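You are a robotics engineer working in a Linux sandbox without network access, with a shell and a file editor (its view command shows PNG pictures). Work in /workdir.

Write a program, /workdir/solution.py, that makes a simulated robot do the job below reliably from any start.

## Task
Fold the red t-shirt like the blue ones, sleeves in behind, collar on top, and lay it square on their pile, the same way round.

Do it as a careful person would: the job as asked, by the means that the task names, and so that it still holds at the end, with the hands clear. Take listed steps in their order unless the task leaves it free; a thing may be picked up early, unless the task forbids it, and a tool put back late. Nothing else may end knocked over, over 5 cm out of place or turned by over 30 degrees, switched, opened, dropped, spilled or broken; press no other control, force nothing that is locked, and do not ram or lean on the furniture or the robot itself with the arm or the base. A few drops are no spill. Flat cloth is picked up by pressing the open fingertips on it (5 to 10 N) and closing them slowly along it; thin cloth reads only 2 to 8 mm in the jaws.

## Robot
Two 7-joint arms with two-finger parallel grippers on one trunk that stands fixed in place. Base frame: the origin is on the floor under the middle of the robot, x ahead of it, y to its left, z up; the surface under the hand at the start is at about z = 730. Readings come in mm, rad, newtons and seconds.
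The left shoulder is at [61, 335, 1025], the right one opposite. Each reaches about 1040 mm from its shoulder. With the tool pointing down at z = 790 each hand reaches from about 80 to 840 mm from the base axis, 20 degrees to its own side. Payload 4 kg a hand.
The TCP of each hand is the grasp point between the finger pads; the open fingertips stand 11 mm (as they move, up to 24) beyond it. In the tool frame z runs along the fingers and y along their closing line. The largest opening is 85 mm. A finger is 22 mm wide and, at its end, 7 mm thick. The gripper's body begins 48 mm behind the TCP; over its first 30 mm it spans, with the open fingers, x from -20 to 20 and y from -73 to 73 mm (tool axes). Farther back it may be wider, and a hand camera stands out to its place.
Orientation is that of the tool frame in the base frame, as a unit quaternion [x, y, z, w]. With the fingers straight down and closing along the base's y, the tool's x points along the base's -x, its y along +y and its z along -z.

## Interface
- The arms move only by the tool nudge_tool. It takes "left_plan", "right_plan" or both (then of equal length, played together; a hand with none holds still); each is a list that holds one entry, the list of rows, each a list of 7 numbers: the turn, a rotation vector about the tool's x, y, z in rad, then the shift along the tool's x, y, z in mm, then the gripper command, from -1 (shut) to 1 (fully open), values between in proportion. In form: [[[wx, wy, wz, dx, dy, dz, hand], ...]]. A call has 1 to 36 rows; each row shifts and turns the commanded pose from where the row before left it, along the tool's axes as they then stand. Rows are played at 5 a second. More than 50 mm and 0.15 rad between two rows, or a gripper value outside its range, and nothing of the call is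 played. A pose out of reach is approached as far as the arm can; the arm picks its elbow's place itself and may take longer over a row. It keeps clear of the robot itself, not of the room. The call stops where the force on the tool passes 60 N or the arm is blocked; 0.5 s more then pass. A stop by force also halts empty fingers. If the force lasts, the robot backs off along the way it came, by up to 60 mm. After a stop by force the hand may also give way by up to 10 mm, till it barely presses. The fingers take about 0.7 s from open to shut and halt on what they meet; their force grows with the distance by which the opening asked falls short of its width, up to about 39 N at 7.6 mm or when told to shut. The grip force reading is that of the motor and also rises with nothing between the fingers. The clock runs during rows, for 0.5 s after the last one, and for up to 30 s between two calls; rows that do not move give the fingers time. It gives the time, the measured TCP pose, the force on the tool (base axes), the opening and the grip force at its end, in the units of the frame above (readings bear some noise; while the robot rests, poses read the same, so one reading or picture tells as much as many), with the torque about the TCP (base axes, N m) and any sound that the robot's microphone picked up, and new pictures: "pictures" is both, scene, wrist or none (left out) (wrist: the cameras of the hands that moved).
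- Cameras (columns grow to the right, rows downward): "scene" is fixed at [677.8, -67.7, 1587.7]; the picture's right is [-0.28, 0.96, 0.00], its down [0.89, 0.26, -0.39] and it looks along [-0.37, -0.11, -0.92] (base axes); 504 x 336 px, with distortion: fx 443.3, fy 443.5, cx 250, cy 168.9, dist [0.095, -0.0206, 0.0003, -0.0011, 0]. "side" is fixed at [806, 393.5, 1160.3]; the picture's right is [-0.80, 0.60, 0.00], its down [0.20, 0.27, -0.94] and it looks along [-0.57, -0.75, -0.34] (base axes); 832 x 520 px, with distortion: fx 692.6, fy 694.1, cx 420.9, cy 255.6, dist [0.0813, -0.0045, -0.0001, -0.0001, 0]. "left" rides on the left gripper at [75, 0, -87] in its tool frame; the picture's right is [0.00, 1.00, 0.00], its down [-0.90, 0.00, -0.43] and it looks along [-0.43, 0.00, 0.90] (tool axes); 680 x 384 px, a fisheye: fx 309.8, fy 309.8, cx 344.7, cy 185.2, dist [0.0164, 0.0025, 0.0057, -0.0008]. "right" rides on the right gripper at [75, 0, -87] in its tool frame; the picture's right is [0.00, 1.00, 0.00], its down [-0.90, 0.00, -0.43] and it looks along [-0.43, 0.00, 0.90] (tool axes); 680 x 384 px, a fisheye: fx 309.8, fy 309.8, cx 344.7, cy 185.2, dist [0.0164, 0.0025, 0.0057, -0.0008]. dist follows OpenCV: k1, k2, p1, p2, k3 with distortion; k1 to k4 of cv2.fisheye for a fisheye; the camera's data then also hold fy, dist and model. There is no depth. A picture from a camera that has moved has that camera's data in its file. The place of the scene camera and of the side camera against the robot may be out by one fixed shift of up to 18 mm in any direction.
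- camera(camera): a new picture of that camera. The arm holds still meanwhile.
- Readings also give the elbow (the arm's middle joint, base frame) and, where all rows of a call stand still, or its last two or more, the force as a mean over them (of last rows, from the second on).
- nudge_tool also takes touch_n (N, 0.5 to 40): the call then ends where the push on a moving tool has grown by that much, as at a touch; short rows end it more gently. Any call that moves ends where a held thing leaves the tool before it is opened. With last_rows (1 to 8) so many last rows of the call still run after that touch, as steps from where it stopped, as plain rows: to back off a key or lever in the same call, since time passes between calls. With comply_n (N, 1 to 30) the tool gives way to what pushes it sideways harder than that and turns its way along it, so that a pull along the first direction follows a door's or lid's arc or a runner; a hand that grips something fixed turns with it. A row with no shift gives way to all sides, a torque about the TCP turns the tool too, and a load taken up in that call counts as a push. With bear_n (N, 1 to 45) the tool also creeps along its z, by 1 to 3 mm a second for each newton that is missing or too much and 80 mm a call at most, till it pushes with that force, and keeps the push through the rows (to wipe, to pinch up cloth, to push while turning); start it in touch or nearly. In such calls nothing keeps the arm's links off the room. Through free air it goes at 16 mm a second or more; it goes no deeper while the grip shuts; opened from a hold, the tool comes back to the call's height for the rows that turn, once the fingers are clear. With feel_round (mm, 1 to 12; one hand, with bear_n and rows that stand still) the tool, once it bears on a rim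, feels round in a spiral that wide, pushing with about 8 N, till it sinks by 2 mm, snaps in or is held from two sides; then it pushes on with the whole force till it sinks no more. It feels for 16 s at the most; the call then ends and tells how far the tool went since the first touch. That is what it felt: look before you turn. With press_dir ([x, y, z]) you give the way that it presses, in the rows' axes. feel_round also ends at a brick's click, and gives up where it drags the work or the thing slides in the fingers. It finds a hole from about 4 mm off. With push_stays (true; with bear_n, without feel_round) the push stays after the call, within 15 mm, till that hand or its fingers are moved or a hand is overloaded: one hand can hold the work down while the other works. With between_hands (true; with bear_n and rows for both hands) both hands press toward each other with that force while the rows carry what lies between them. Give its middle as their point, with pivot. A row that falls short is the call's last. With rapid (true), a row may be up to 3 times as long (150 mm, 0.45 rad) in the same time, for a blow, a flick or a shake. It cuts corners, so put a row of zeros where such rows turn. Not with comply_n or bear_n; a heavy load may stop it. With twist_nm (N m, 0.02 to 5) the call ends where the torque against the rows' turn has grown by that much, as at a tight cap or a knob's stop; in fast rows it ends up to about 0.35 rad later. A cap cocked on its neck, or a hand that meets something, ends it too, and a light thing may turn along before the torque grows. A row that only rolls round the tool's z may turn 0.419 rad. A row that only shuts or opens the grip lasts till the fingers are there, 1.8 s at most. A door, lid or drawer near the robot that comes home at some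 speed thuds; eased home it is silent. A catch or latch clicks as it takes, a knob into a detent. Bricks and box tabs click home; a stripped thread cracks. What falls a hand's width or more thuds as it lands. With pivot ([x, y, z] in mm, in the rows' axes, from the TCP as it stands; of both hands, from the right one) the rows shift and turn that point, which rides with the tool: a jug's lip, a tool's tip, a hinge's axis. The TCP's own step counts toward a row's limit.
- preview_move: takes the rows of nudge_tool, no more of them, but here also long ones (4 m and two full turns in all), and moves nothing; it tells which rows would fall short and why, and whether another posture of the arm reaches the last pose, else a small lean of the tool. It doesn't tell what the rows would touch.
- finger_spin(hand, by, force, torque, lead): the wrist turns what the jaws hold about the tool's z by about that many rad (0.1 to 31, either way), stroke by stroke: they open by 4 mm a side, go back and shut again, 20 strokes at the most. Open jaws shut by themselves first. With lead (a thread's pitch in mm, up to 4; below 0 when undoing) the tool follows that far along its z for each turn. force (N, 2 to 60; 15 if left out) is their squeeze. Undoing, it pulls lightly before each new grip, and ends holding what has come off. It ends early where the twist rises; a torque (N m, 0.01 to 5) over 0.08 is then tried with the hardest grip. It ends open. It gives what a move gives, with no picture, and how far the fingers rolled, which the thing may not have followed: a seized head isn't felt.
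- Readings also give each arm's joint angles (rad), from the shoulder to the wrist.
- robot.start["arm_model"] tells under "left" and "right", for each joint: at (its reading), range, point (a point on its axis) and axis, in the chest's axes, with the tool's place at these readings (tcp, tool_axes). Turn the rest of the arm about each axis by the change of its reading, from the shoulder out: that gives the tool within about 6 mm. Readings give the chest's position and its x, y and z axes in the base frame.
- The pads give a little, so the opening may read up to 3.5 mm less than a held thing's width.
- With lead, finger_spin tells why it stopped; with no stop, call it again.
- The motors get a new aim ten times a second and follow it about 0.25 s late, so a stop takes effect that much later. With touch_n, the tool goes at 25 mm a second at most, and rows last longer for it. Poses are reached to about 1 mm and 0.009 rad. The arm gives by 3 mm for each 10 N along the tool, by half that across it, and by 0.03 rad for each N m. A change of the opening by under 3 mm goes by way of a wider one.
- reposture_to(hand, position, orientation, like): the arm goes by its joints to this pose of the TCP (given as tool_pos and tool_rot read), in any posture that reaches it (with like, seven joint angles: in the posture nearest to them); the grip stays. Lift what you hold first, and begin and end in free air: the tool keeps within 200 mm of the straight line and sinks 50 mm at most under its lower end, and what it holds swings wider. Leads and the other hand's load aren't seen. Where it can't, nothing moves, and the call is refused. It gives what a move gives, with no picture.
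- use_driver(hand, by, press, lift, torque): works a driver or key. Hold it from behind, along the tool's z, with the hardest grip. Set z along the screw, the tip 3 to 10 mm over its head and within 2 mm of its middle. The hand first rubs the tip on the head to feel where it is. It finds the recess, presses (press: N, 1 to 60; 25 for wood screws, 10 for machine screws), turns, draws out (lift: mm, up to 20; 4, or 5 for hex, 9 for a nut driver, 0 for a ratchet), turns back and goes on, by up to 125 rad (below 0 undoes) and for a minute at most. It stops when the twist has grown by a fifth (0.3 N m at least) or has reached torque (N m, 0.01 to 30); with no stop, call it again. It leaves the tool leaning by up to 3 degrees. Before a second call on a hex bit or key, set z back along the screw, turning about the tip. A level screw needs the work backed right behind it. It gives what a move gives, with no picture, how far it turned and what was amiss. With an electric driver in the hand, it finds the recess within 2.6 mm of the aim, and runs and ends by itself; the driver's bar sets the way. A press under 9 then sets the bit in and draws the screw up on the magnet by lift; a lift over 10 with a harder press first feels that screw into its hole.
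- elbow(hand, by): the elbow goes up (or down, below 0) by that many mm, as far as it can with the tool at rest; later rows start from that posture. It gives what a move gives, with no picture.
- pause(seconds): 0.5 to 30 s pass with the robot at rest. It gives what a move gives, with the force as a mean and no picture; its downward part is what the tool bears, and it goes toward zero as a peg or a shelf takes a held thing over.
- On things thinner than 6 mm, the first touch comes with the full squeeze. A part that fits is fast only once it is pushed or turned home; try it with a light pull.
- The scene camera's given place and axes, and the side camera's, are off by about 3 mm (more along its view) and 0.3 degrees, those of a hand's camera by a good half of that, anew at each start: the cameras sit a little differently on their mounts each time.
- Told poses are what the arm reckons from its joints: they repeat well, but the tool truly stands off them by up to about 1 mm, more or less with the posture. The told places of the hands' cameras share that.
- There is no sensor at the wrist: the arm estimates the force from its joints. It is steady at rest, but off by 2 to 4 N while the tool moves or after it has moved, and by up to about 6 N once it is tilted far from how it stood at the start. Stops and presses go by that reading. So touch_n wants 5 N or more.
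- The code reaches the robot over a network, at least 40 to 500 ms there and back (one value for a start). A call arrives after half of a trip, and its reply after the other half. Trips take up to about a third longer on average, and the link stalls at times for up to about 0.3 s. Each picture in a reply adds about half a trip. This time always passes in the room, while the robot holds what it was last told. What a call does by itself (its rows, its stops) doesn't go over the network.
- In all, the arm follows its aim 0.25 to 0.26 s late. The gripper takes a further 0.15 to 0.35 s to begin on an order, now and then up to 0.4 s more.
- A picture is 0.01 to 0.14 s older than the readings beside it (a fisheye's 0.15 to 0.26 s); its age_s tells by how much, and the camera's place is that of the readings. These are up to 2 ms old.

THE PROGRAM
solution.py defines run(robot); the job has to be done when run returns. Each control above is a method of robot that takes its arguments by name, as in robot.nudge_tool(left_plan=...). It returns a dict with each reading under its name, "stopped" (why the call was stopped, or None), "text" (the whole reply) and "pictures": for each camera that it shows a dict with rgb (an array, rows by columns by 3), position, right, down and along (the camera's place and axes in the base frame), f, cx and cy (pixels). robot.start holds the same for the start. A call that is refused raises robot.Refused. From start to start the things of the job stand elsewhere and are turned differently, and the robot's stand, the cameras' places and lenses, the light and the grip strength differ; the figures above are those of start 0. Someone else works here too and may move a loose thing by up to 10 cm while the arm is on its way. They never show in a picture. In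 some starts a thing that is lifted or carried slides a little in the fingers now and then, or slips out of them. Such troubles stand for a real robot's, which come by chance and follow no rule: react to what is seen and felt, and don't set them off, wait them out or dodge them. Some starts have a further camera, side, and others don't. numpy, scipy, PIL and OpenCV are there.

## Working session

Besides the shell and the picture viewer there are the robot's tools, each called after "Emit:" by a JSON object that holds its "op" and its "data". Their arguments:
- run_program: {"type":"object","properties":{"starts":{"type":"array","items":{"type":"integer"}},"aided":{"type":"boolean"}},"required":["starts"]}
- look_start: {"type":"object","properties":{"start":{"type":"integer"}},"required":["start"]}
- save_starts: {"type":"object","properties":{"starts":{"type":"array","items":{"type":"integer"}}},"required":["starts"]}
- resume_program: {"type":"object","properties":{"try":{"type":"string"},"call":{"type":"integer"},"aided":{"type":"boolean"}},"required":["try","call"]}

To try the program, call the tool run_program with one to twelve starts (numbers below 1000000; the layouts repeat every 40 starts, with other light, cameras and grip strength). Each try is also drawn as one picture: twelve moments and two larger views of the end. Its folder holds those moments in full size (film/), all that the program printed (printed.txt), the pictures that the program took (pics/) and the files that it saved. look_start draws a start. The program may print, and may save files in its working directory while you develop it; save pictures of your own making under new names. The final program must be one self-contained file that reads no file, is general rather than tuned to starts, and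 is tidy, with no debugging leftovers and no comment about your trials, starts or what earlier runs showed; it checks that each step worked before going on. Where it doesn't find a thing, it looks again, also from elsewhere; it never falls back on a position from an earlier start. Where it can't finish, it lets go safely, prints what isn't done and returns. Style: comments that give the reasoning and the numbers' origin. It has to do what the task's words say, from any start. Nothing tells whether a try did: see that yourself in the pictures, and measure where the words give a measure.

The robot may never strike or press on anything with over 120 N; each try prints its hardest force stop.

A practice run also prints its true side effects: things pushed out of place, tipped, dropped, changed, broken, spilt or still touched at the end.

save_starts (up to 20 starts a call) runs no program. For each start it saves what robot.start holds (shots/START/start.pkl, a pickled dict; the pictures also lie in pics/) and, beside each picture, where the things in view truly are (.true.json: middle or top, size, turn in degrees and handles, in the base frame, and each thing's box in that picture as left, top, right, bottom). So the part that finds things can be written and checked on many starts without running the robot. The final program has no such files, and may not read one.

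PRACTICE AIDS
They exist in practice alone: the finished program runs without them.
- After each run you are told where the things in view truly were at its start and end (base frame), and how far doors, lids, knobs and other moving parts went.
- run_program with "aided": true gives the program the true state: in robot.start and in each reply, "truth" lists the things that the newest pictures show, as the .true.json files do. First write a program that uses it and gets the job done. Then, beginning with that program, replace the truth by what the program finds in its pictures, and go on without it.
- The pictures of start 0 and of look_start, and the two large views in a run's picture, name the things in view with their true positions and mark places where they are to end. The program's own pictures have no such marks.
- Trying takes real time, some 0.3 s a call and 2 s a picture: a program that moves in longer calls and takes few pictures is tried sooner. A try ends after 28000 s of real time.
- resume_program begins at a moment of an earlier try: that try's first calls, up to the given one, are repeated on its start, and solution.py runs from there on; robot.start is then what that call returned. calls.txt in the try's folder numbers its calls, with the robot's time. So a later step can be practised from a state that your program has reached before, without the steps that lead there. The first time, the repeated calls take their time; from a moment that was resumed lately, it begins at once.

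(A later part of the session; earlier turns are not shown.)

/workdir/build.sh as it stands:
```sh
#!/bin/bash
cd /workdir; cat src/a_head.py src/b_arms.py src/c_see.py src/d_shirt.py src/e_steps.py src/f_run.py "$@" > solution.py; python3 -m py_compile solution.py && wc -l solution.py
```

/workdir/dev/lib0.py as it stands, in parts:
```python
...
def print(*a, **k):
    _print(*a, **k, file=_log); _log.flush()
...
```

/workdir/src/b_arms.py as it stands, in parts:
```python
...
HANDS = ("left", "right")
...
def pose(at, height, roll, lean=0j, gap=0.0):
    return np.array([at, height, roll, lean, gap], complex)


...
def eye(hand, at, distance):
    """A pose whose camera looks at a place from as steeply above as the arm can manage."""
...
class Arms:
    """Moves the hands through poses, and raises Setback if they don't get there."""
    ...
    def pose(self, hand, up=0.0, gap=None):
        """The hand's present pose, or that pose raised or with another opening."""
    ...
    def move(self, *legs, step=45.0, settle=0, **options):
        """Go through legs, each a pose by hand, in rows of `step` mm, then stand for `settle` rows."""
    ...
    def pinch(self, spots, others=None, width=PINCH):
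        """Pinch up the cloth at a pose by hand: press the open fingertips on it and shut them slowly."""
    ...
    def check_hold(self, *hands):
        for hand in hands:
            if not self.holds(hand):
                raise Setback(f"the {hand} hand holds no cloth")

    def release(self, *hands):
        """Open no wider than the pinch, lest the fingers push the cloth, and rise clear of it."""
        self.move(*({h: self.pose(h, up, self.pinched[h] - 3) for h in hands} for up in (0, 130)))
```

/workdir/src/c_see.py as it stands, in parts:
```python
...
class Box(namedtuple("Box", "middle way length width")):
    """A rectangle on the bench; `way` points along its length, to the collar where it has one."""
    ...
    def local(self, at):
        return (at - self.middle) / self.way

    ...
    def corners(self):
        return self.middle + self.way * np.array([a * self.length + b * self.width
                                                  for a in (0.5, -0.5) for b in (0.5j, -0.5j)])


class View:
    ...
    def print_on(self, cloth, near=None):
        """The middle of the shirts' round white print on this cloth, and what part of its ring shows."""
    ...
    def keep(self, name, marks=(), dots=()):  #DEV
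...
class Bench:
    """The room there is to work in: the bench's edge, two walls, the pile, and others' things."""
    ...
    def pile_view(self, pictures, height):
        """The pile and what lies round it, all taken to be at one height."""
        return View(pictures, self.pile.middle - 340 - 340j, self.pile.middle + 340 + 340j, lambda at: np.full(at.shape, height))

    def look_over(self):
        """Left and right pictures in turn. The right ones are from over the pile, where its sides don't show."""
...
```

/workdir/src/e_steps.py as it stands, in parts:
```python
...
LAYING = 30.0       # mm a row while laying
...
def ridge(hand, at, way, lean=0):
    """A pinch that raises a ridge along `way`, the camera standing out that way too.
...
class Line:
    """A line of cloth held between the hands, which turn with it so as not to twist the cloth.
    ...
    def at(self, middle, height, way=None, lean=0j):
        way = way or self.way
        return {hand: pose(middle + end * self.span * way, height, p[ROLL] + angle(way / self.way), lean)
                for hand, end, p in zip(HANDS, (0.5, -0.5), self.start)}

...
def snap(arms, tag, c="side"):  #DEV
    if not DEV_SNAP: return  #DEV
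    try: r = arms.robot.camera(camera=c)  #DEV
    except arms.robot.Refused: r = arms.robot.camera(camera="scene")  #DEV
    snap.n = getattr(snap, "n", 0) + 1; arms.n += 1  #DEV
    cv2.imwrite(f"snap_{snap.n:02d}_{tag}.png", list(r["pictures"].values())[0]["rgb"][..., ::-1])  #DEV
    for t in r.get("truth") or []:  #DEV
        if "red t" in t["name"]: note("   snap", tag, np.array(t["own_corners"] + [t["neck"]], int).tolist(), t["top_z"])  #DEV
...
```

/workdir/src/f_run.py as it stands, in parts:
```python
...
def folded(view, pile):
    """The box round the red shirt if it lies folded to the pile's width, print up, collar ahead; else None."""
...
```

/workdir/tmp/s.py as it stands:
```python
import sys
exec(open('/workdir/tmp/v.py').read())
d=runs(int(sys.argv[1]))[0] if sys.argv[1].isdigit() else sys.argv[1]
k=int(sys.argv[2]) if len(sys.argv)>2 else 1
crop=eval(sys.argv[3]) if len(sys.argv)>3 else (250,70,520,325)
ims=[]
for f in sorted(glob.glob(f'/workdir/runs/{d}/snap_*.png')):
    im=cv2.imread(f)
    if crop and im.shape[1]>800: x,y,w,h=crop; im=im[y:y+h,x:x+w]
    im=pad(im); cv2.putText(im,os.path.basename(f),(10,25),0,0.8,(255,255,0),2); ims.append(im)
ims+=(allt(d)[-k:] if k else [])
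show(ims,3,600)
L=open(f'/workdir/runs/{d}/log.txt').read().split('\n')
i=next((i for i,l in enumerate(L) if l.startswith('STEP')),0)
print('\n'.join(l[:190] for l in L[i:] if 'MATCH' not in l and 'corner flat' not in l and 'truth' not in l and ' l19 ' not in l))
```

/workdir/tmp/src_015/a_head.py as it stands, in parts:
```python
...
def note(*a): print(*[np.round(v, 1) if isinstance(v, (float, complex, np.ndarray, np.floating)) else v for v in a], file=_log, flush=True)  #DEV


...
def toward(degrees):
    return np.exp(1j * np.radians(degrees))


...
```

View /workdir/tmp/a.png

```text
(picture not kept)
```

```bash
cd /workdir; sed -n 88,101p runs/028_start91/calls.txt; cat > dev/expI.py <<'EOF'
def run(robot):
    arms = Arms(robot)
    arms.move({h: arms.pose(h, up=100) for h in HANDS})
    bench = Bench.__new__(Bench); bench.arms = arms
    bench.near, bench.back, bench.right, bench.left, bench.pile_top = 242.0, 946.0, -484.0, 508.0, 33.0
    bench.pile = pile = Box(485 - 275j, toward(5), 364.0, 277.0); top = 33.0
    arms.floor = lambda p: top + 10
    above = bench.pile_view(bench.look_over()[1::2], top + 25)
    above.keep("laid", [*pile.corners()])
    own = pile.local(above.places[above.red])
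    mark, shows = above.print_on(above.red)
    tips = own.real.max()
    side = own.imag[own.real > tips - 8]
    note("tips", tips, side.min(), side.max(), "print", pile.local(mark))
    centre = pile.local(mark).imag
    arms.pinch({h: ridge(h, pile.middle + pile.way * complex(tips - 42, centre + s * 108), pile.way) for h, s in zip(HANDS, (1, -1))}, width=40)
    line = Line(arms)
    end = pile.middle + pile.way * (pile.length / 2 - 42)
    arms.move(line.at(line.middle, top + 60), line.at(end - pile.way * 130, top + 180), step=LAYING)
    snap(arms, "peel")
    arms.move(line.at(end - pile.way * 10, top + 55), {**line.at(end + pile.way * 4, top + 18), "step": 14}, step=28)
    arms.check_hold(*HANDS)
    arms.release(*HANDS)
    snap(arms, "relaid")
    above = bench.pile_view(bench.look_over()[1::2], top + 25)
    above.keep("relaid", [*pile.corners()]); folded(above, pile)
    arms.move({"left": eye("left", pile.middle + 120j, 350) + pose(150j, -150, 0)})
    snap(arms, "end")
EOF
./build.sh dev/expI.py
```

```text
88 261.1 s nudge_tool
89 266.2 s nudge_tool
90 271.5 s nudge_tool
91 271.6 s camera
92 274.9 s nudge_tool
93 275.0 s camera
94 276.3 s nudge_tool
95 276.4 s camera
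96 280.0 s nudge_tool
97 280.1 s camera
98 283.6 s nudge_tool
99 287.0 s reposture_to
100 288.9 s nudge_tool
101 291.6 s nudge_tool
1159 solution.py
```

Emit:
{"op": "resume_program", "data": {"try": "028_start91", "call": 96, "aided": true}}

```text
start 91: the program ran to its end; ended at 325 s after 19 calls; force stops 0; side effects: none; picture: runs/029_start91/film.png
truly, at the start (base frame, mm): red t-shirt middle [536.0, 109.0, 769.0], its own corners (two of the hem, then the upper outer ends) [[460.0, 1.0, 732.0], [505.0, 70.0, 732.0], [598.0, 78.0, 731.0], [398.0, 66.0, 731.0]], the middle of its top edge [579.0, 223.0, 732.0], 14% lying open; folded blue t-shirt middle [491.0, -278.0, 759.0], turned -84.0 degrees; folded blue t-shirt middle [506.0, -267.0, 739.0], turned -87.0 degrees; winding key middle [381.0, 520.0, 774.0], turned -90.0 degrees; blue cell middle [381.0, 580.0, 755.0], turned -90.0 degrees; eye loupe middle [316.0, 570.0, 748.0], turned -90.0 degrees
truly, at the end (base frame, mm): red t-shirt middle [482.0, -281.0, 784.0], its own corners (two of the hem, then the upper outer ends) [[505.0, -136.0, 771.0], [539.0, -346.0, 770.0], [516.0, -364.0, 785.0], [534.0, -289.0, 784.0]], the middle of its top edge [665.0, -237.0, 771.0], 29% lying open; folded blue t-shirt middle [506.0, -267.0, 739.0], turned -87.0 degrees; folded blue t-shirt middle [491.0, -278.0, 759.0], turned -84.0 degrees
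```

```bash
cd /workdir; python3 tmp/s.py 29 2
```

```text
  #1 nudge t=282.0 real=369 L(504,-140,283) r4 l24 o85.3 F2 sw8 R(523,-397,288) r4 l25 o85.3 F1 sw10 ey-329
tips 148.2 -88.6 76.0 print (-43.8-18.3j)
  #6 nudge t=295.5 real=402 L(583,-177,45) r5 l6 o40.7 F3 sw37 R(602,-391,44) r5 l0 o40.3 F5 sw10 ey-358
  #7 nudge t=301.4 real=504 L(585,-179,45) r5 l6 o6.7 F9 sw36 R(603,-388,45) r5 l0 o7.6 F9 sw9 ey-356
  #8 nudge t=303.6 real=539 L(485,-168,205) r5 l0 o3.6 F2 sw37 R(502,-381,209) r5 l0 o6.3 F2 sw8 ey-344
   snap peel [[504, -136, 770], [538, -346, 771], [505, -363, 809], [532, -283, 799], [526, -248, 915]] 960.0
  #10 nudge t=306.4 real=582 L(619,-158,53) r5 l8 o3.6 F2 sw38 R(638,-368,52) r5 l0 o6.3 F2 sw9 ey-343
  #11 nudge t=308.4 real=600 L(620,-156,182) r5 l12 o36.8 F2 sw34 R(637,-369,181) r5 l0 o37.6 F1 sw9 ey-342
   snap relaid [[505, -136, 771], [539, -346, 770], [516, -364, 785], [534, -289, 784], [665, -237, 771]] 818.0
SEE box (500.4-275.9j) 8.6 352.3 302.9 fills 90.2 print off (20.3-3.6j) 100.0
   snap end [[505, -136, 771], [539, -346, 770], [516, -364, 785], [534, -289, 784], [665, -237, 771]] 818.0
```

View /workdir/tmp/a.png

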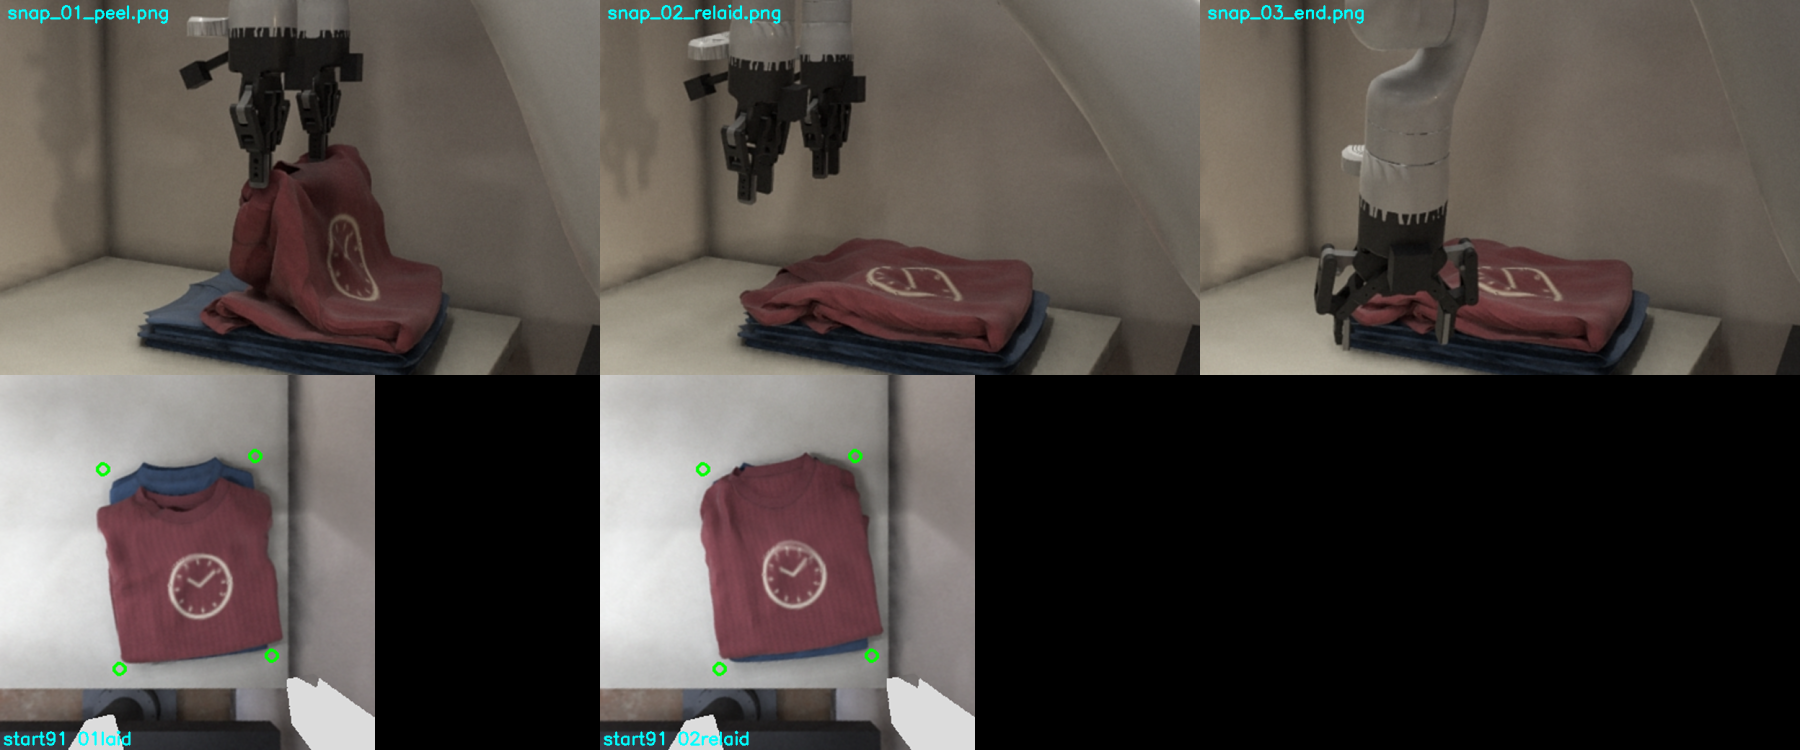

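```bash
cd /workdir; cat > tmp/prof.py <<'EOF'
import sys,glob,cv2,numpy as np,os
sys.path.insert(0,'/workdir')
def load(f):
    im=cv2.imread(f).astype(float)+2; x1,y1=map(int,f[:-4].split('_')[-2:])
    P=np.arange(im.shape[0])[:,None]*-2.0+x1+1j*(y1-2.0*np.arange(im.shape[1]))
    red=((np.log(im[...,2]/im[...,1])>0.27)&(np.log(im[...,0]/im[...,1])>-0.03)).astype(np.uint8)
    red=cv2.morphologyEx(red,cv2.MORPH_OPEN,np.ones((3,3)))
    c=max(cv2.findContours(red,cv2.RETR_EXTERNAL,cv2.CHAIN_APPROX_NONE)[0],key=cv2.contourArea); m=np.zeros_like(red); cv2.drawContours(m,[c],0,1,-1)
    pale=(cv2.erode(m,np.ones((15,15)))>0)&(im[...,1]>150)&(im[...,0]>120)&(im[...,2]>150)
    return P,m>0,pale
def prof(f,us=(40,100,170,235,300,370,450,530,610)):
    P,m,pale=load(f); pts=P[m]
    mid,(a,b),t=cv2.minAreaRect(np.c_[pts.real,pts.imag].astype(np.float32)); w=np.exp(1j*np.radians(t if a>b else t+90)); w*=np.sign((w/np.exp(0.44j)).real)
    pr=np.median(P[pale].real)+1j*np.median(P[pale].imag)
    own=(pts-pr)/w; top=own.real.max(); tips=own[own.real>top-14]
    s=f"{f.split('/')[-2]} L{np.ptp(own.real):.0f} pu{top:.0f} tips {tips.imag.min():.0f},{tips.imag.max():.0f} | "
    for u in us:
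        k=own.imag[np.abs(top-own.real-u)<6]
        if k.size: s+=f"{u}:{k.min():.0f},{k.max():.0f} "
    print(s)
if __name__=='__main__':
    for f in sorted(glob.glob(sys.argv[1])): prof(f)
EOF
python3 tmp/prof.py 'runs/015_*/top_*strip*.png'; for s in 83 91 92 93 95 96 98; do echo "== $s"; awk '/STEP fold_lengthwise/,/STEP fold_across/' runs/015_start$s/log.txt | grep "TIGHT\|J pinch\|strip at" | awk '{ if ($1=="TIGHT") printf "%s:%s ", $2, $3; else print }' | cut -c1-220; echo; done;  for s in 91 92 93; do awk '/STEP turn_over|diagonal/,/MATCH/' runs/015_start$s/log.txt | grep "TIGHT" | awk '{printf "%s:%s ", $2, $3}'; echo; done
```

```text
015_start83 L687 pu232 tips -84,92 | 40:-144,108 100:-145,119 170:-141,142 235:-140,143 300:-140,145 370:-139,140 450:-142,132 530:-143,117 610:-144,99 
015_start91 L692 pu238 tips -87,93 | 40:-138,145 100:-136,149 170:-134,151 235:-133,151 300:-135,157 370:-136,158 450:-139,157 530:-136,157 610:-135,148 
015_start92 L697 pu233 tips -88,82 | 40:-136,133 100:-138,132 170:-141,134 235:-143,130 300:-149,132 370:-153,138 450:-160,136 530:-162,145 610:-155,142 
015_start93 L689 pu238 tips -81,86 | 40:-135,121 100:-143,141 170:-142,141 235:-139,139 300:-138,139 370:-138,138 450:-139,128 530:-142,113 610:-140,92 
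015_start96 L677 pu243 tips -83,81 | 40:-139,141 100:-138,145 170:-137,152 235:-135,156 300:-133,160 370:-135,156 450:-138,144 530:-138,141 610:-139,128 
015_start98 L681 pu231 tips -93,85 | 40:-144,130 100:-145,130 170:-144,132 235:-144,132 300:-146,136 370:-149,144 450:-150,144 530:-148,144 610:-147,151 
== 83
J pinch (690.8+338.8j) (638.3-213.5j) u -603.8 off pile 29.0
strip at (310-320j) 50.0 cost 26.0
548.7:-3.6 553.7:7.4 558.7:3.7 563.7:5.9 568.7:2.5 573.7:2.6 578.7:4.8 583.7:0.8 588.7:4.7 593.7:1.4 598.7:6.6 603.7:10.6 608.7:13.7 

== 91
J pinch (657.2+468.3j) (635.6-90.3j) u -614.4 off pile 29.2
strip at (310-320j) 45.0 cost 34.3
552.8:10.6 557.8:21.2 562.8:12.0 567.8:16.3 572.8:15.6 577.8:21.6 582.8:15.9 587.8:24.0 592.8:17.3 597.8:30.4 602.8:22.6 607.8:39.9 612.8:39.6 

== 92
J pinch (654.2+469.3j) (629.3-98.1j) u -621.6 off pile 35.5
strip at (310-310j) 45.0 cost 46.2
563.3:9.6 568.3:20.2 573.3:16.3 578.3:17.7 583.3:15.3 588.3:17.1 593.3:12.1 598.3:12.4 603.3:13.1 608.3:18.1 613.3:29.0 618.3:29.4 623.3:35.4 

== 93
J pinch (608.9+280.6j) (572.4-257.3j) u -589.0 off pile 24.4
strip at (310-310j) 45.0 cost 49.4
531.5:1.1 536.5:1.8 541.5:1.4 546.5:1.8 551.5:4.9 556.5:3.5 561.5:1.8 566.5:-4.2 571.5:-2.5 576.5:-1.1 581.5:-2.5 586.5:0.0 591.5:-2.5 

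== 95
J pinch (608.9+382j) (561-137.8j) u -562.8 off pile 27.8
strip at (320-320j) 50.0 cost 55.3
513.7:-3.6 518.7:-0.3 523.7:6.1 528.7:-1.6 533.7:-2.9 538.7:2.2 543.7:6.6 548.7:2.7 553.7:7.3 558.7:10.3 563.7:14.3 568.7:11.3 573.7:14.7 

== 96
J pinch (650.4+438.9j) (623.3-102.5j) u -585.7 off pile 34.5
strip at (300-310j) 45.0 cost 51.0
539.3:9.6 544.3:15.3 549.3:14.9 554.3:14.2 559.3:20.6 564.3:10.6 569.3:21.9 574.3:15.6 579.3:13.5 584.3:26.2 589.3:24.1 594.3:23.7 599.3:24.1 

== 98
J pinch (616.5+395.4j) (583.9-172.5j) u -619.5 off pile 33.8
strip at (310-320j) 50.0 cost 23.1
565.6:11.7 570.6:16.6 575.6:18.5 580.6:17.7 585.6:15.0 590.6:24.4 595.6:14.9 600.6:21.1 605.6:22.0 610.6:23.6 615.6:21.5 620.6:25.8 625.6:37.0 

546.7:18.5 551.7:17.0 556.7:23.0 561.7:24.5 566.7:25.5 571.7:26.0 576.7:36.5 581.7:43.0 586.7:61.5 
549.3:23.0 554.3:32.0 559.3:40.5 564.3:39.0 569.3:42.0 574.3:48.0 579.3:65.5 
547.9:14.0 552.9:23.5 557.9:28.5 562.9:37.5 567.9:33.5 572.9:28.5 577.9:36.5 582.9:40.9 587.9:50.4 592.9:58.0 
```

```bash
cd /workdir; cat tmp/dry.py | head -80; cat tmp/lg.py; for s in 81 83 85 89 91 92 93 95 96 98 101 102; do echo "$s: $(grep "STEP\|SETBACK\|pass_on" runs/015_start$s/log.txt | cut -c1-70 | sed 's/STEP //' | tr '\n' ';')"; done
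```

```text
import os,sys,pickle,numpy as np,cv2
os.chdir('/workdir/tmp')
exec(open('/workdir/dev/known.py').read())
exec(open('/workdir/solution.py').read())
note=lambda *a:0
Arms.info=lambda s,t:0
View.keep=lambda *a,**k:0
def seg(a,b,n=7): return a+(b-a)*np.linspace(0,1,n)[:,None]
class Mock:
    class Refused(Exception): pass
    def __init__(s,i,B):
        s.start=pickle.load(open(f'/workdir/shots/{i}/start.pkl','rb')); s.r=dict(s.start); s.B=B; s.reset()
    def reset(s): s.m=dict(arm=999,wall=999,key=999,table=999,far=0,near=999,t=0,roll=0,lean=0,front=999)
    def body(s,h,p,R):
        tip=p+22*R[:,2]; sh=np.append(xy(SHOULDER[h]),1025)
        lean=np.degrees(np.arccos(np.clip(-R[2,2],-1,1)))*unit(complex(*R[:2,2]))
        e,w,f=arm_shape(h,complex(*tip[:2]),tip[2]-730,np.asarray(lean))
        s.m['far']=max(s.m['far'],np.linalg.norm(w)); s.m['front']=min(s.m['front'],(complex(*w[:2])/outward(h,complex(*tip[:2]))).real); s.m['lean']=max(s.m['lean'],abs(lean))
        pts=np.vstack([seg(sh,sh+e),seg(sh+e,sh+w),seg(sh+w,p-100*R[:,2]),[p+R@[75,0,-87],p+R@[0,55,-65],p+R@[0,-55,-65],tip]])
        rad=np.r_[[60]*7,[50]*7,[45]*7,25,20,20,5]
        return pts,rad,sh+e
    def check(s,P):
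        b={h:s.body(h,*P[h]) for h in HANDS}
        d=np.linalg.norm(b['left'][0][:,None]-b['right'][0],axis=-1)-b['left'][1][:,None]-b['right'][1]
        s.m['arm']=min(s.m['arm'],d.min())
        for pts,rad,_ in b.values():
            s.m['wall']=min(s.m['wall'],(pts[:,1]-rad-s.B.right).min(),(s.B.back-pts[:,0]-rad).min())
            s.m['table']=min(s.m['table'],(pts[:-1,2]-rad[:-1]-730-s.B.surface(pts[:-1,0]+1j*pts[:-1,1])).min())
            k=np.array([s.B.near+135,s.B.left+8,790]); s.m['key']=min(s.m['key'],(np.linalg.norm(pts-k,axis=1)-rad-30).min())
        return b
    def reposture_to(s,hand,position,orientation,like):
        s.r=dict(s.r); s.r[hand+'_tool_pos']=position; s.r[hand+'_tool_rot']=orientation; return s.r
    def nudge_tool(s,**k):
        r=dict(s.r); P={h:(np.array(r[h+'_tool_pos']),Rotation.from_quat(r[h+'_tool_rot']).as_matrix()) for h in HANDS}
        hs=[h for h in HANDS if h+'_plan' in k]; n=len(k[hs[0]+'_plan'][0]); assert 1<=n<=36
        for i in range(n):
            for h in hs:
                w=k[h+'_plan'][0][i]; p,R=P[h]
                assert np.linalg.norm(w[:3])<=.15 and np.linalg.norm(w[3:6])<=50 and abs(w[6])<=1,w
                if np.linalg.norm(w[:3])>0.1489: s.m['roll']+=1
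                P[h]=(p+R@w[3:6],R@Rotation.from_rotvec(w[:3]).as_matrix()); r[h+'_opening']=max(4,(w[6]+1)*42.5)
            b=s.check(P)
        for h in HANDS:
            r[h+'_tool_pos']=(P[h][0]-[0,0,12*('bear_n' in k and h in hs)]).tolist(); r[h+'_tool_rot']=Rotation.from_matrix(P[h][1]).as_quat().tolist(); r[h+'_elbow']=b[h][2].tolist()
        if n==4: r['right_ft_force']=[r['right_ft_force'][0]+1.5,r['right_ft_force'][1]+2,0]
        s.m['t']+=n*.2+.6+2*('bear_n' in k); r['pictures']={h:None for h in HANDS}; s.r=r; return r
def fake(B,poly):
    v=View.__new__(View); lo,hi=complex(B.near-60,B.right),complex(B.back,B.left+160)
    v.places=np.arange(hi.real,lo.real,-CELL)[:,None]+1j*np.arange(hi.imag,lo.imag,-CELL)
    m=np.zeros(v.places.shape,'u1'); cv2.fillPoly(m,[np.int32([[(hi.imag-z.imag)/2,(hi.real-z.real)/2] for z in poly])],1); v.red=m>0; v.seen=np.ones_like(v.red); v.print_on=lambda *a,**k:(0j,0)
    return v
SH=np.array([p for _,p in OUTLINE]); SH=np.r_[SH,SH.conj()[::-1]]
def layout(i):
    K=KNOWN[i]; B=Bench.__new__(Bench); B.near=K[1][0]-135.; B.back=B.near+700; B.left=K[1][1]-8.; B.right=K[1][1]-1005.
    B.pile=Box(complex(*K[2][:2]),toward(K[2][2]),360.,277.); B.pile_top=31.
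    k=complex(*K[1]); B.things=np.array([k-8j,k-65+35j,k+150+35j,k+200+50j,k+350+70j,k+450+70j])
    B.follow_pile=lambda *a:0; B.pile_view=lambda *a:0; B.find_things=lambda *a:0
    return B
def go(i):
    B=layout(i); R=Mock(i,B); A=Arms(R); B.arms=A; A.floor=B.floor; out=[]
    for h in HANDS: A.stand_upright(h,eye(h,740+1j*SHOULDER[h].imag,590))
    def stage(name,f):
        R.reset()
        try: f(); e=''
        except Setback as w:
            e=str(w); let_go(A,B)
        m=R.m; bad=e or m['arm']<25 or m['wall']<20 or m['key']<40 or m['table']<15 or m['far']>722 or m['front']<40 or m['roll']
        out.append(m['t'])
        if bad or '-v' in sys.argv: print(i,KNOWN[i][1],name,e,{k:round(float(v)) for k,v in m.items() if k!='near'})
    def survey():
        B.view=lambda p:None; B.survey()
    stage('survey',survey)
    views=[]
    def view(p):
        r=A.pose('right')[AT]
        if not views: v=fake(B,[r+500j,r+300j+80,r,r+300j-80])
        else:
            way=toward(90+50-90-0)*1j; way=toward(140); o=r+100-way*(HEM_CORNER); v=fake(B,o+way*SH)
        views.append(v); return v
    B.view=view
import sys,glob,re
n=int(sys.argv[1]); ids=sys.argv[2:]
for d in sorted(glob.glob(f'/workdir/runs/{n:03d}_*'),key=lambda p:int(re.search(r'start(\d+)',p).group(1))):
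    if ids and re.search(r'start(\d+)',d).group(1) not in ids: continue
    out=[]; last=''; L=open(d+'/log.txt').read().split('\n'); m=''
    for i,l in enumerate(L):
        if l.startswith('  #'): last=l.split()[0]
        if l.startswith('MATCH'):
            w=l.split(); m=f"[s{w[2]} w{float(w[4]):.0f} sd{w[6]} c{float(w[8]):.0f} sh{'N' if w[10]=='None' else 'y'} f{float(w[12]):.0f}]"
        if l.startswith('depth'): m+='d'+l.split()[1]
        if l.startswith('STEP'):
            nx=[x for x in L[i:] if x.startswith('  #')]
            o=re.findall(r' o([\d.]+)',nx[1]) if len(nx)>1 else ''
            out.append(f"\n   {last} {m} {l.split()[1]} {o}"); m=''
        if l.startswith('diagonal'):
            w=l.split(); out.append(f"diag(span{float(w[2]):.0f} s{w[4]} w{float(w[6]):.0f} sd{w[8]} off{float(w[11]):.0f} {'N' if w[13]=='None' else 'y'})")
        if l.startswith('SETBACK'): out.append('!'+last+l[7:60])
        if l.startswith(('PACKET','DONE')): out.append('\n   '+l[:150])
        if l.startswith('SEE') and float(l.split()[7])>80: out.append('\n      '+l[4:])
    print(d.split('/')[-1],' '.join(out))
81: open_out;turn_over;SETBACK the right hand holds no cloth;open_out;pass_on;
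83: open_out;fold_lengthwise;fold_across;open_out;SETBACK a move was stopped: stopped in row 14 (right hand): the force ;
85: open_out;SETBACK a move was stopped: stopped in row 5 (left hand): the held thi;open_out;pass_on;open_out;pass_on;
89: open_out;turn_over;open_out;pass_on;
91: open_out;fold_lengthwise;fold_across;SETBACK a move was stopped: stopped in row 10 (right hand): the arm wa;SETBACK a move was stopped: stopped in row 2 (right hand): the arm was;SETBACK a move was stopped: stopped in row 3 (right hand): the arm was;SETBACK a move was stopped: stopped in row 3 (right hand): the arm was;SETBACK a move was stopped: stopped in row 3 (right hand): the arm was;SETBACK a move was stopped: stopped in row 4 (right hand): the arm was;SETBACK a move was stopped: stopped in row 4 (right hand): the arm was;SETBACK a move was stopped: stopped in row 3 (right hand): the arm was;SETBACK a move was stopped: stopped in row 3 (right hand): the arm was;
92: open_out;fold_lengthwise;fold_across;SETBACK a move was stopped: stopped in row 11 (right hand): the arm wa;SETBACK a move was stopped: stopped in row 3 (right hand): the arm was;SETBACK a move was stopped: stopped in row 3 (right hand): the arm was;SETBACK a move was stopped: stopped in row 3 (right hand): the arm was;SETBACK a move was stopped: stopped in row 3 (right hand): the arm was;SETBACK a move was stopped: stopped in row 3 (right hand): the arm was;SETBACK a move was stopped: stopped in row 3 (right hand): the arm was;open_out;SETBACK a move was stopped: stopped in row 13 (right hand): the force ;
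93: open_out;fold_lengthwise;fold_across;open_out;SETBACK a move was stopped: stopped in row 17 (right hand): the force ;
95: open_out;fold_lengthwise;open_out;SETBACK a move was stopped: stopped in row 4 (right hand): the held th;
96: open_out;fold_lengthwise;fold_across;open_out;SETBACK a move was stopped: stopped in row 18 (right hand): the force ;
98: open_out;fold_lengthwise;fold_across;SETBACK a move was stopped: stopped in row 19 (right hand): the arm wa;SETBACK a move was stopped: stopped in row 8 (right hand): the arm was;SETBACK a move was stopped: stopped in row 2 (right hand): the arm was;SETBACK a move was stopped: stopped in row 2 (right hand): the arm was;SETBACK a move was stopped: stopped in row 2 (right hand): the arm was;SETBACK a move was stopped: stopped in row 2 (right hand): the arm was;SETBACK a move was stopped: stopped in row 2 (right hand): the arm was;SETBACK a move was stopped: stopped in row 2 (right hand): the arm was;SETBACK a move was stopped: stopped in row 2 (right hand): the arm was;SETBACK a move was stopped: stopped in row 2 (right hand): the arm was;
101: open_out;pass_on;open_out;pass_on;open_out;
102: open_out;pass_on;open_out;SETBACK a move was stopped: stopped in row 23 (right hand): the held t;open_out;pass_on;
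```

```bash
cd /workdir; cp -r src tmp/src_029; sed -n '80,140p' tmp/dry.py; python3 - <<'EOF'
import json,glob
f=sorted(glob.glob('/workdir/shots/11/pics/*right.true.json'))[0]
d=json.load(open(f))
for t in (d if isinstance(d,list) else d.get('things',d)):
    if 'shirt' in t['name']: print(t)
EOF
```

```text
    B.view=view
    stage('open',lambda:open_out(A,B,spot('right',complex(*KNOWN[i][0])-40-120j,B,toward(i*37))))
    stage('survey',survey)
    M=Match(complex(B.near+272,B.left-65+95),1j,np.zeros(len(POINTS)))
    stage('turn',lambda:turn_over(A,B,M.at(M.shoulder_hold(-1),-1),ridge('right',M.at(HEM_CORNER+18-26j,-1),1j),557))
    stage('survey',survey)
    stage('pass',lambda:pass_on(A,B,complex(max(B.near+50,330)+480,B.left-130)))
    stage('survey',survey)
    stage('J',lambda:fold_lengthwise(A,B,fake(B,M.at(SH)),M,M,-1))
    stage('survey',survey)
    mid,way=place_for_strip(B,-1,280); S=Box(mid,way,675.,280.)
    if '-s' in sys.argv: print(i,KNOWN[i][1],np.round(mid-complex(B.near,B.left)),round(angle(way)))
    stage('cross',lambda:fold_across(A,B,fake(B,S.corners()[[0,1,3,2]]),S))
    stage('survey',survey)
    stage('draw',lambda:draw_square(A,B,B.pile._replace(middle=B.pile.middle+60j)))
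    return out
if __name__=='__main__':
    ids=[int(a) for a in sys.argv[1:] if a[0]!='-'] or range(40)
    for i in ids: t=go(i)
    print(np.round(t))
{'name': 'red t-shirt', 'centre': [536.0, 109.0, 769.0], 'corners': [[387.0, 49.0, 740.0], [557.0, -32.0, 735.0], [662.0, 129.0, 776.0], [566.0, 250.0, 733.0]], 'top_z': 842.0, 'own_corners': [[460.0, 1.0, 732.0], [505.0, 70.0, 732.0], [598.0, 78.0, 731.0], [398.0, 66.0, 731.0]], 'lies_open': 0.14, 'neck': [579.0, 222.0, 732.0], 'box': [421, 70, 570, 255]}
{'name': 'folded blue t-shirt', 'centre': [491.0, -278.0, 759.0], 'size': [286.0, 372.0, 20.0], 'yaw': -84.0, 'tilt': 0, 'foot_top_z': [750.0, 769.0], 'box': [149, 8, 367, 247]}
{'name': 'folded blue t-shirt', 'centre': [505.0, -267.0, 739.0], 'size': [286.0, 372.0, 20.0], 'yaw': -87.0, 'tilt': 0, 'foot_top_z': [726.0, 752.0], 'box': [345, 17, 367, 209]}
```

```bash
cd /workdir && ls && wc -l src/*.py dev/*.py && cat build.sh
```

```text
__pycache__
build.sh
dev
pics
runs
shots
solution.py
src
start0
tmp
    48 src/a_head.py
   252 src/b_arms.py
   261 src/c_see.py
   136 src/d_shirt.py
   327 src/e_steps.py
   107 src/f_run.py
    16 dev/e1.py
    22 dev/e2.py
    29 dev/e3.py
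    14 dev/e4.py
    39 dev/e5.py
    31 dev/e6.py
    28 dev/e7.py
     8 dev/e8.py
    84 dev/expA.py
    89 dev/expB.py
    82 dev/expC.py
    85 dev/expD.py
    23 dev/expE.py
    35 dev/expF.py
    29 dev/expG.py
    21 dev/expH.py
    28 dev/expI.py
    57 dev/fit.py
    19 dev/jam.py
     1 dev/known.py
   257 dev/lib0.py
    97 dev/lib1.py
     1 dev/stop.py
  2226 total
#!/bin/bash
cd /workdir; cat src/a_head.py src/b_arms.py src/c_see.py src/d_shirt.py src/e_steps.py src/f_run.py "$@" > solution.py; python3 -m py_compile solution.py && wc -l solution.py
```

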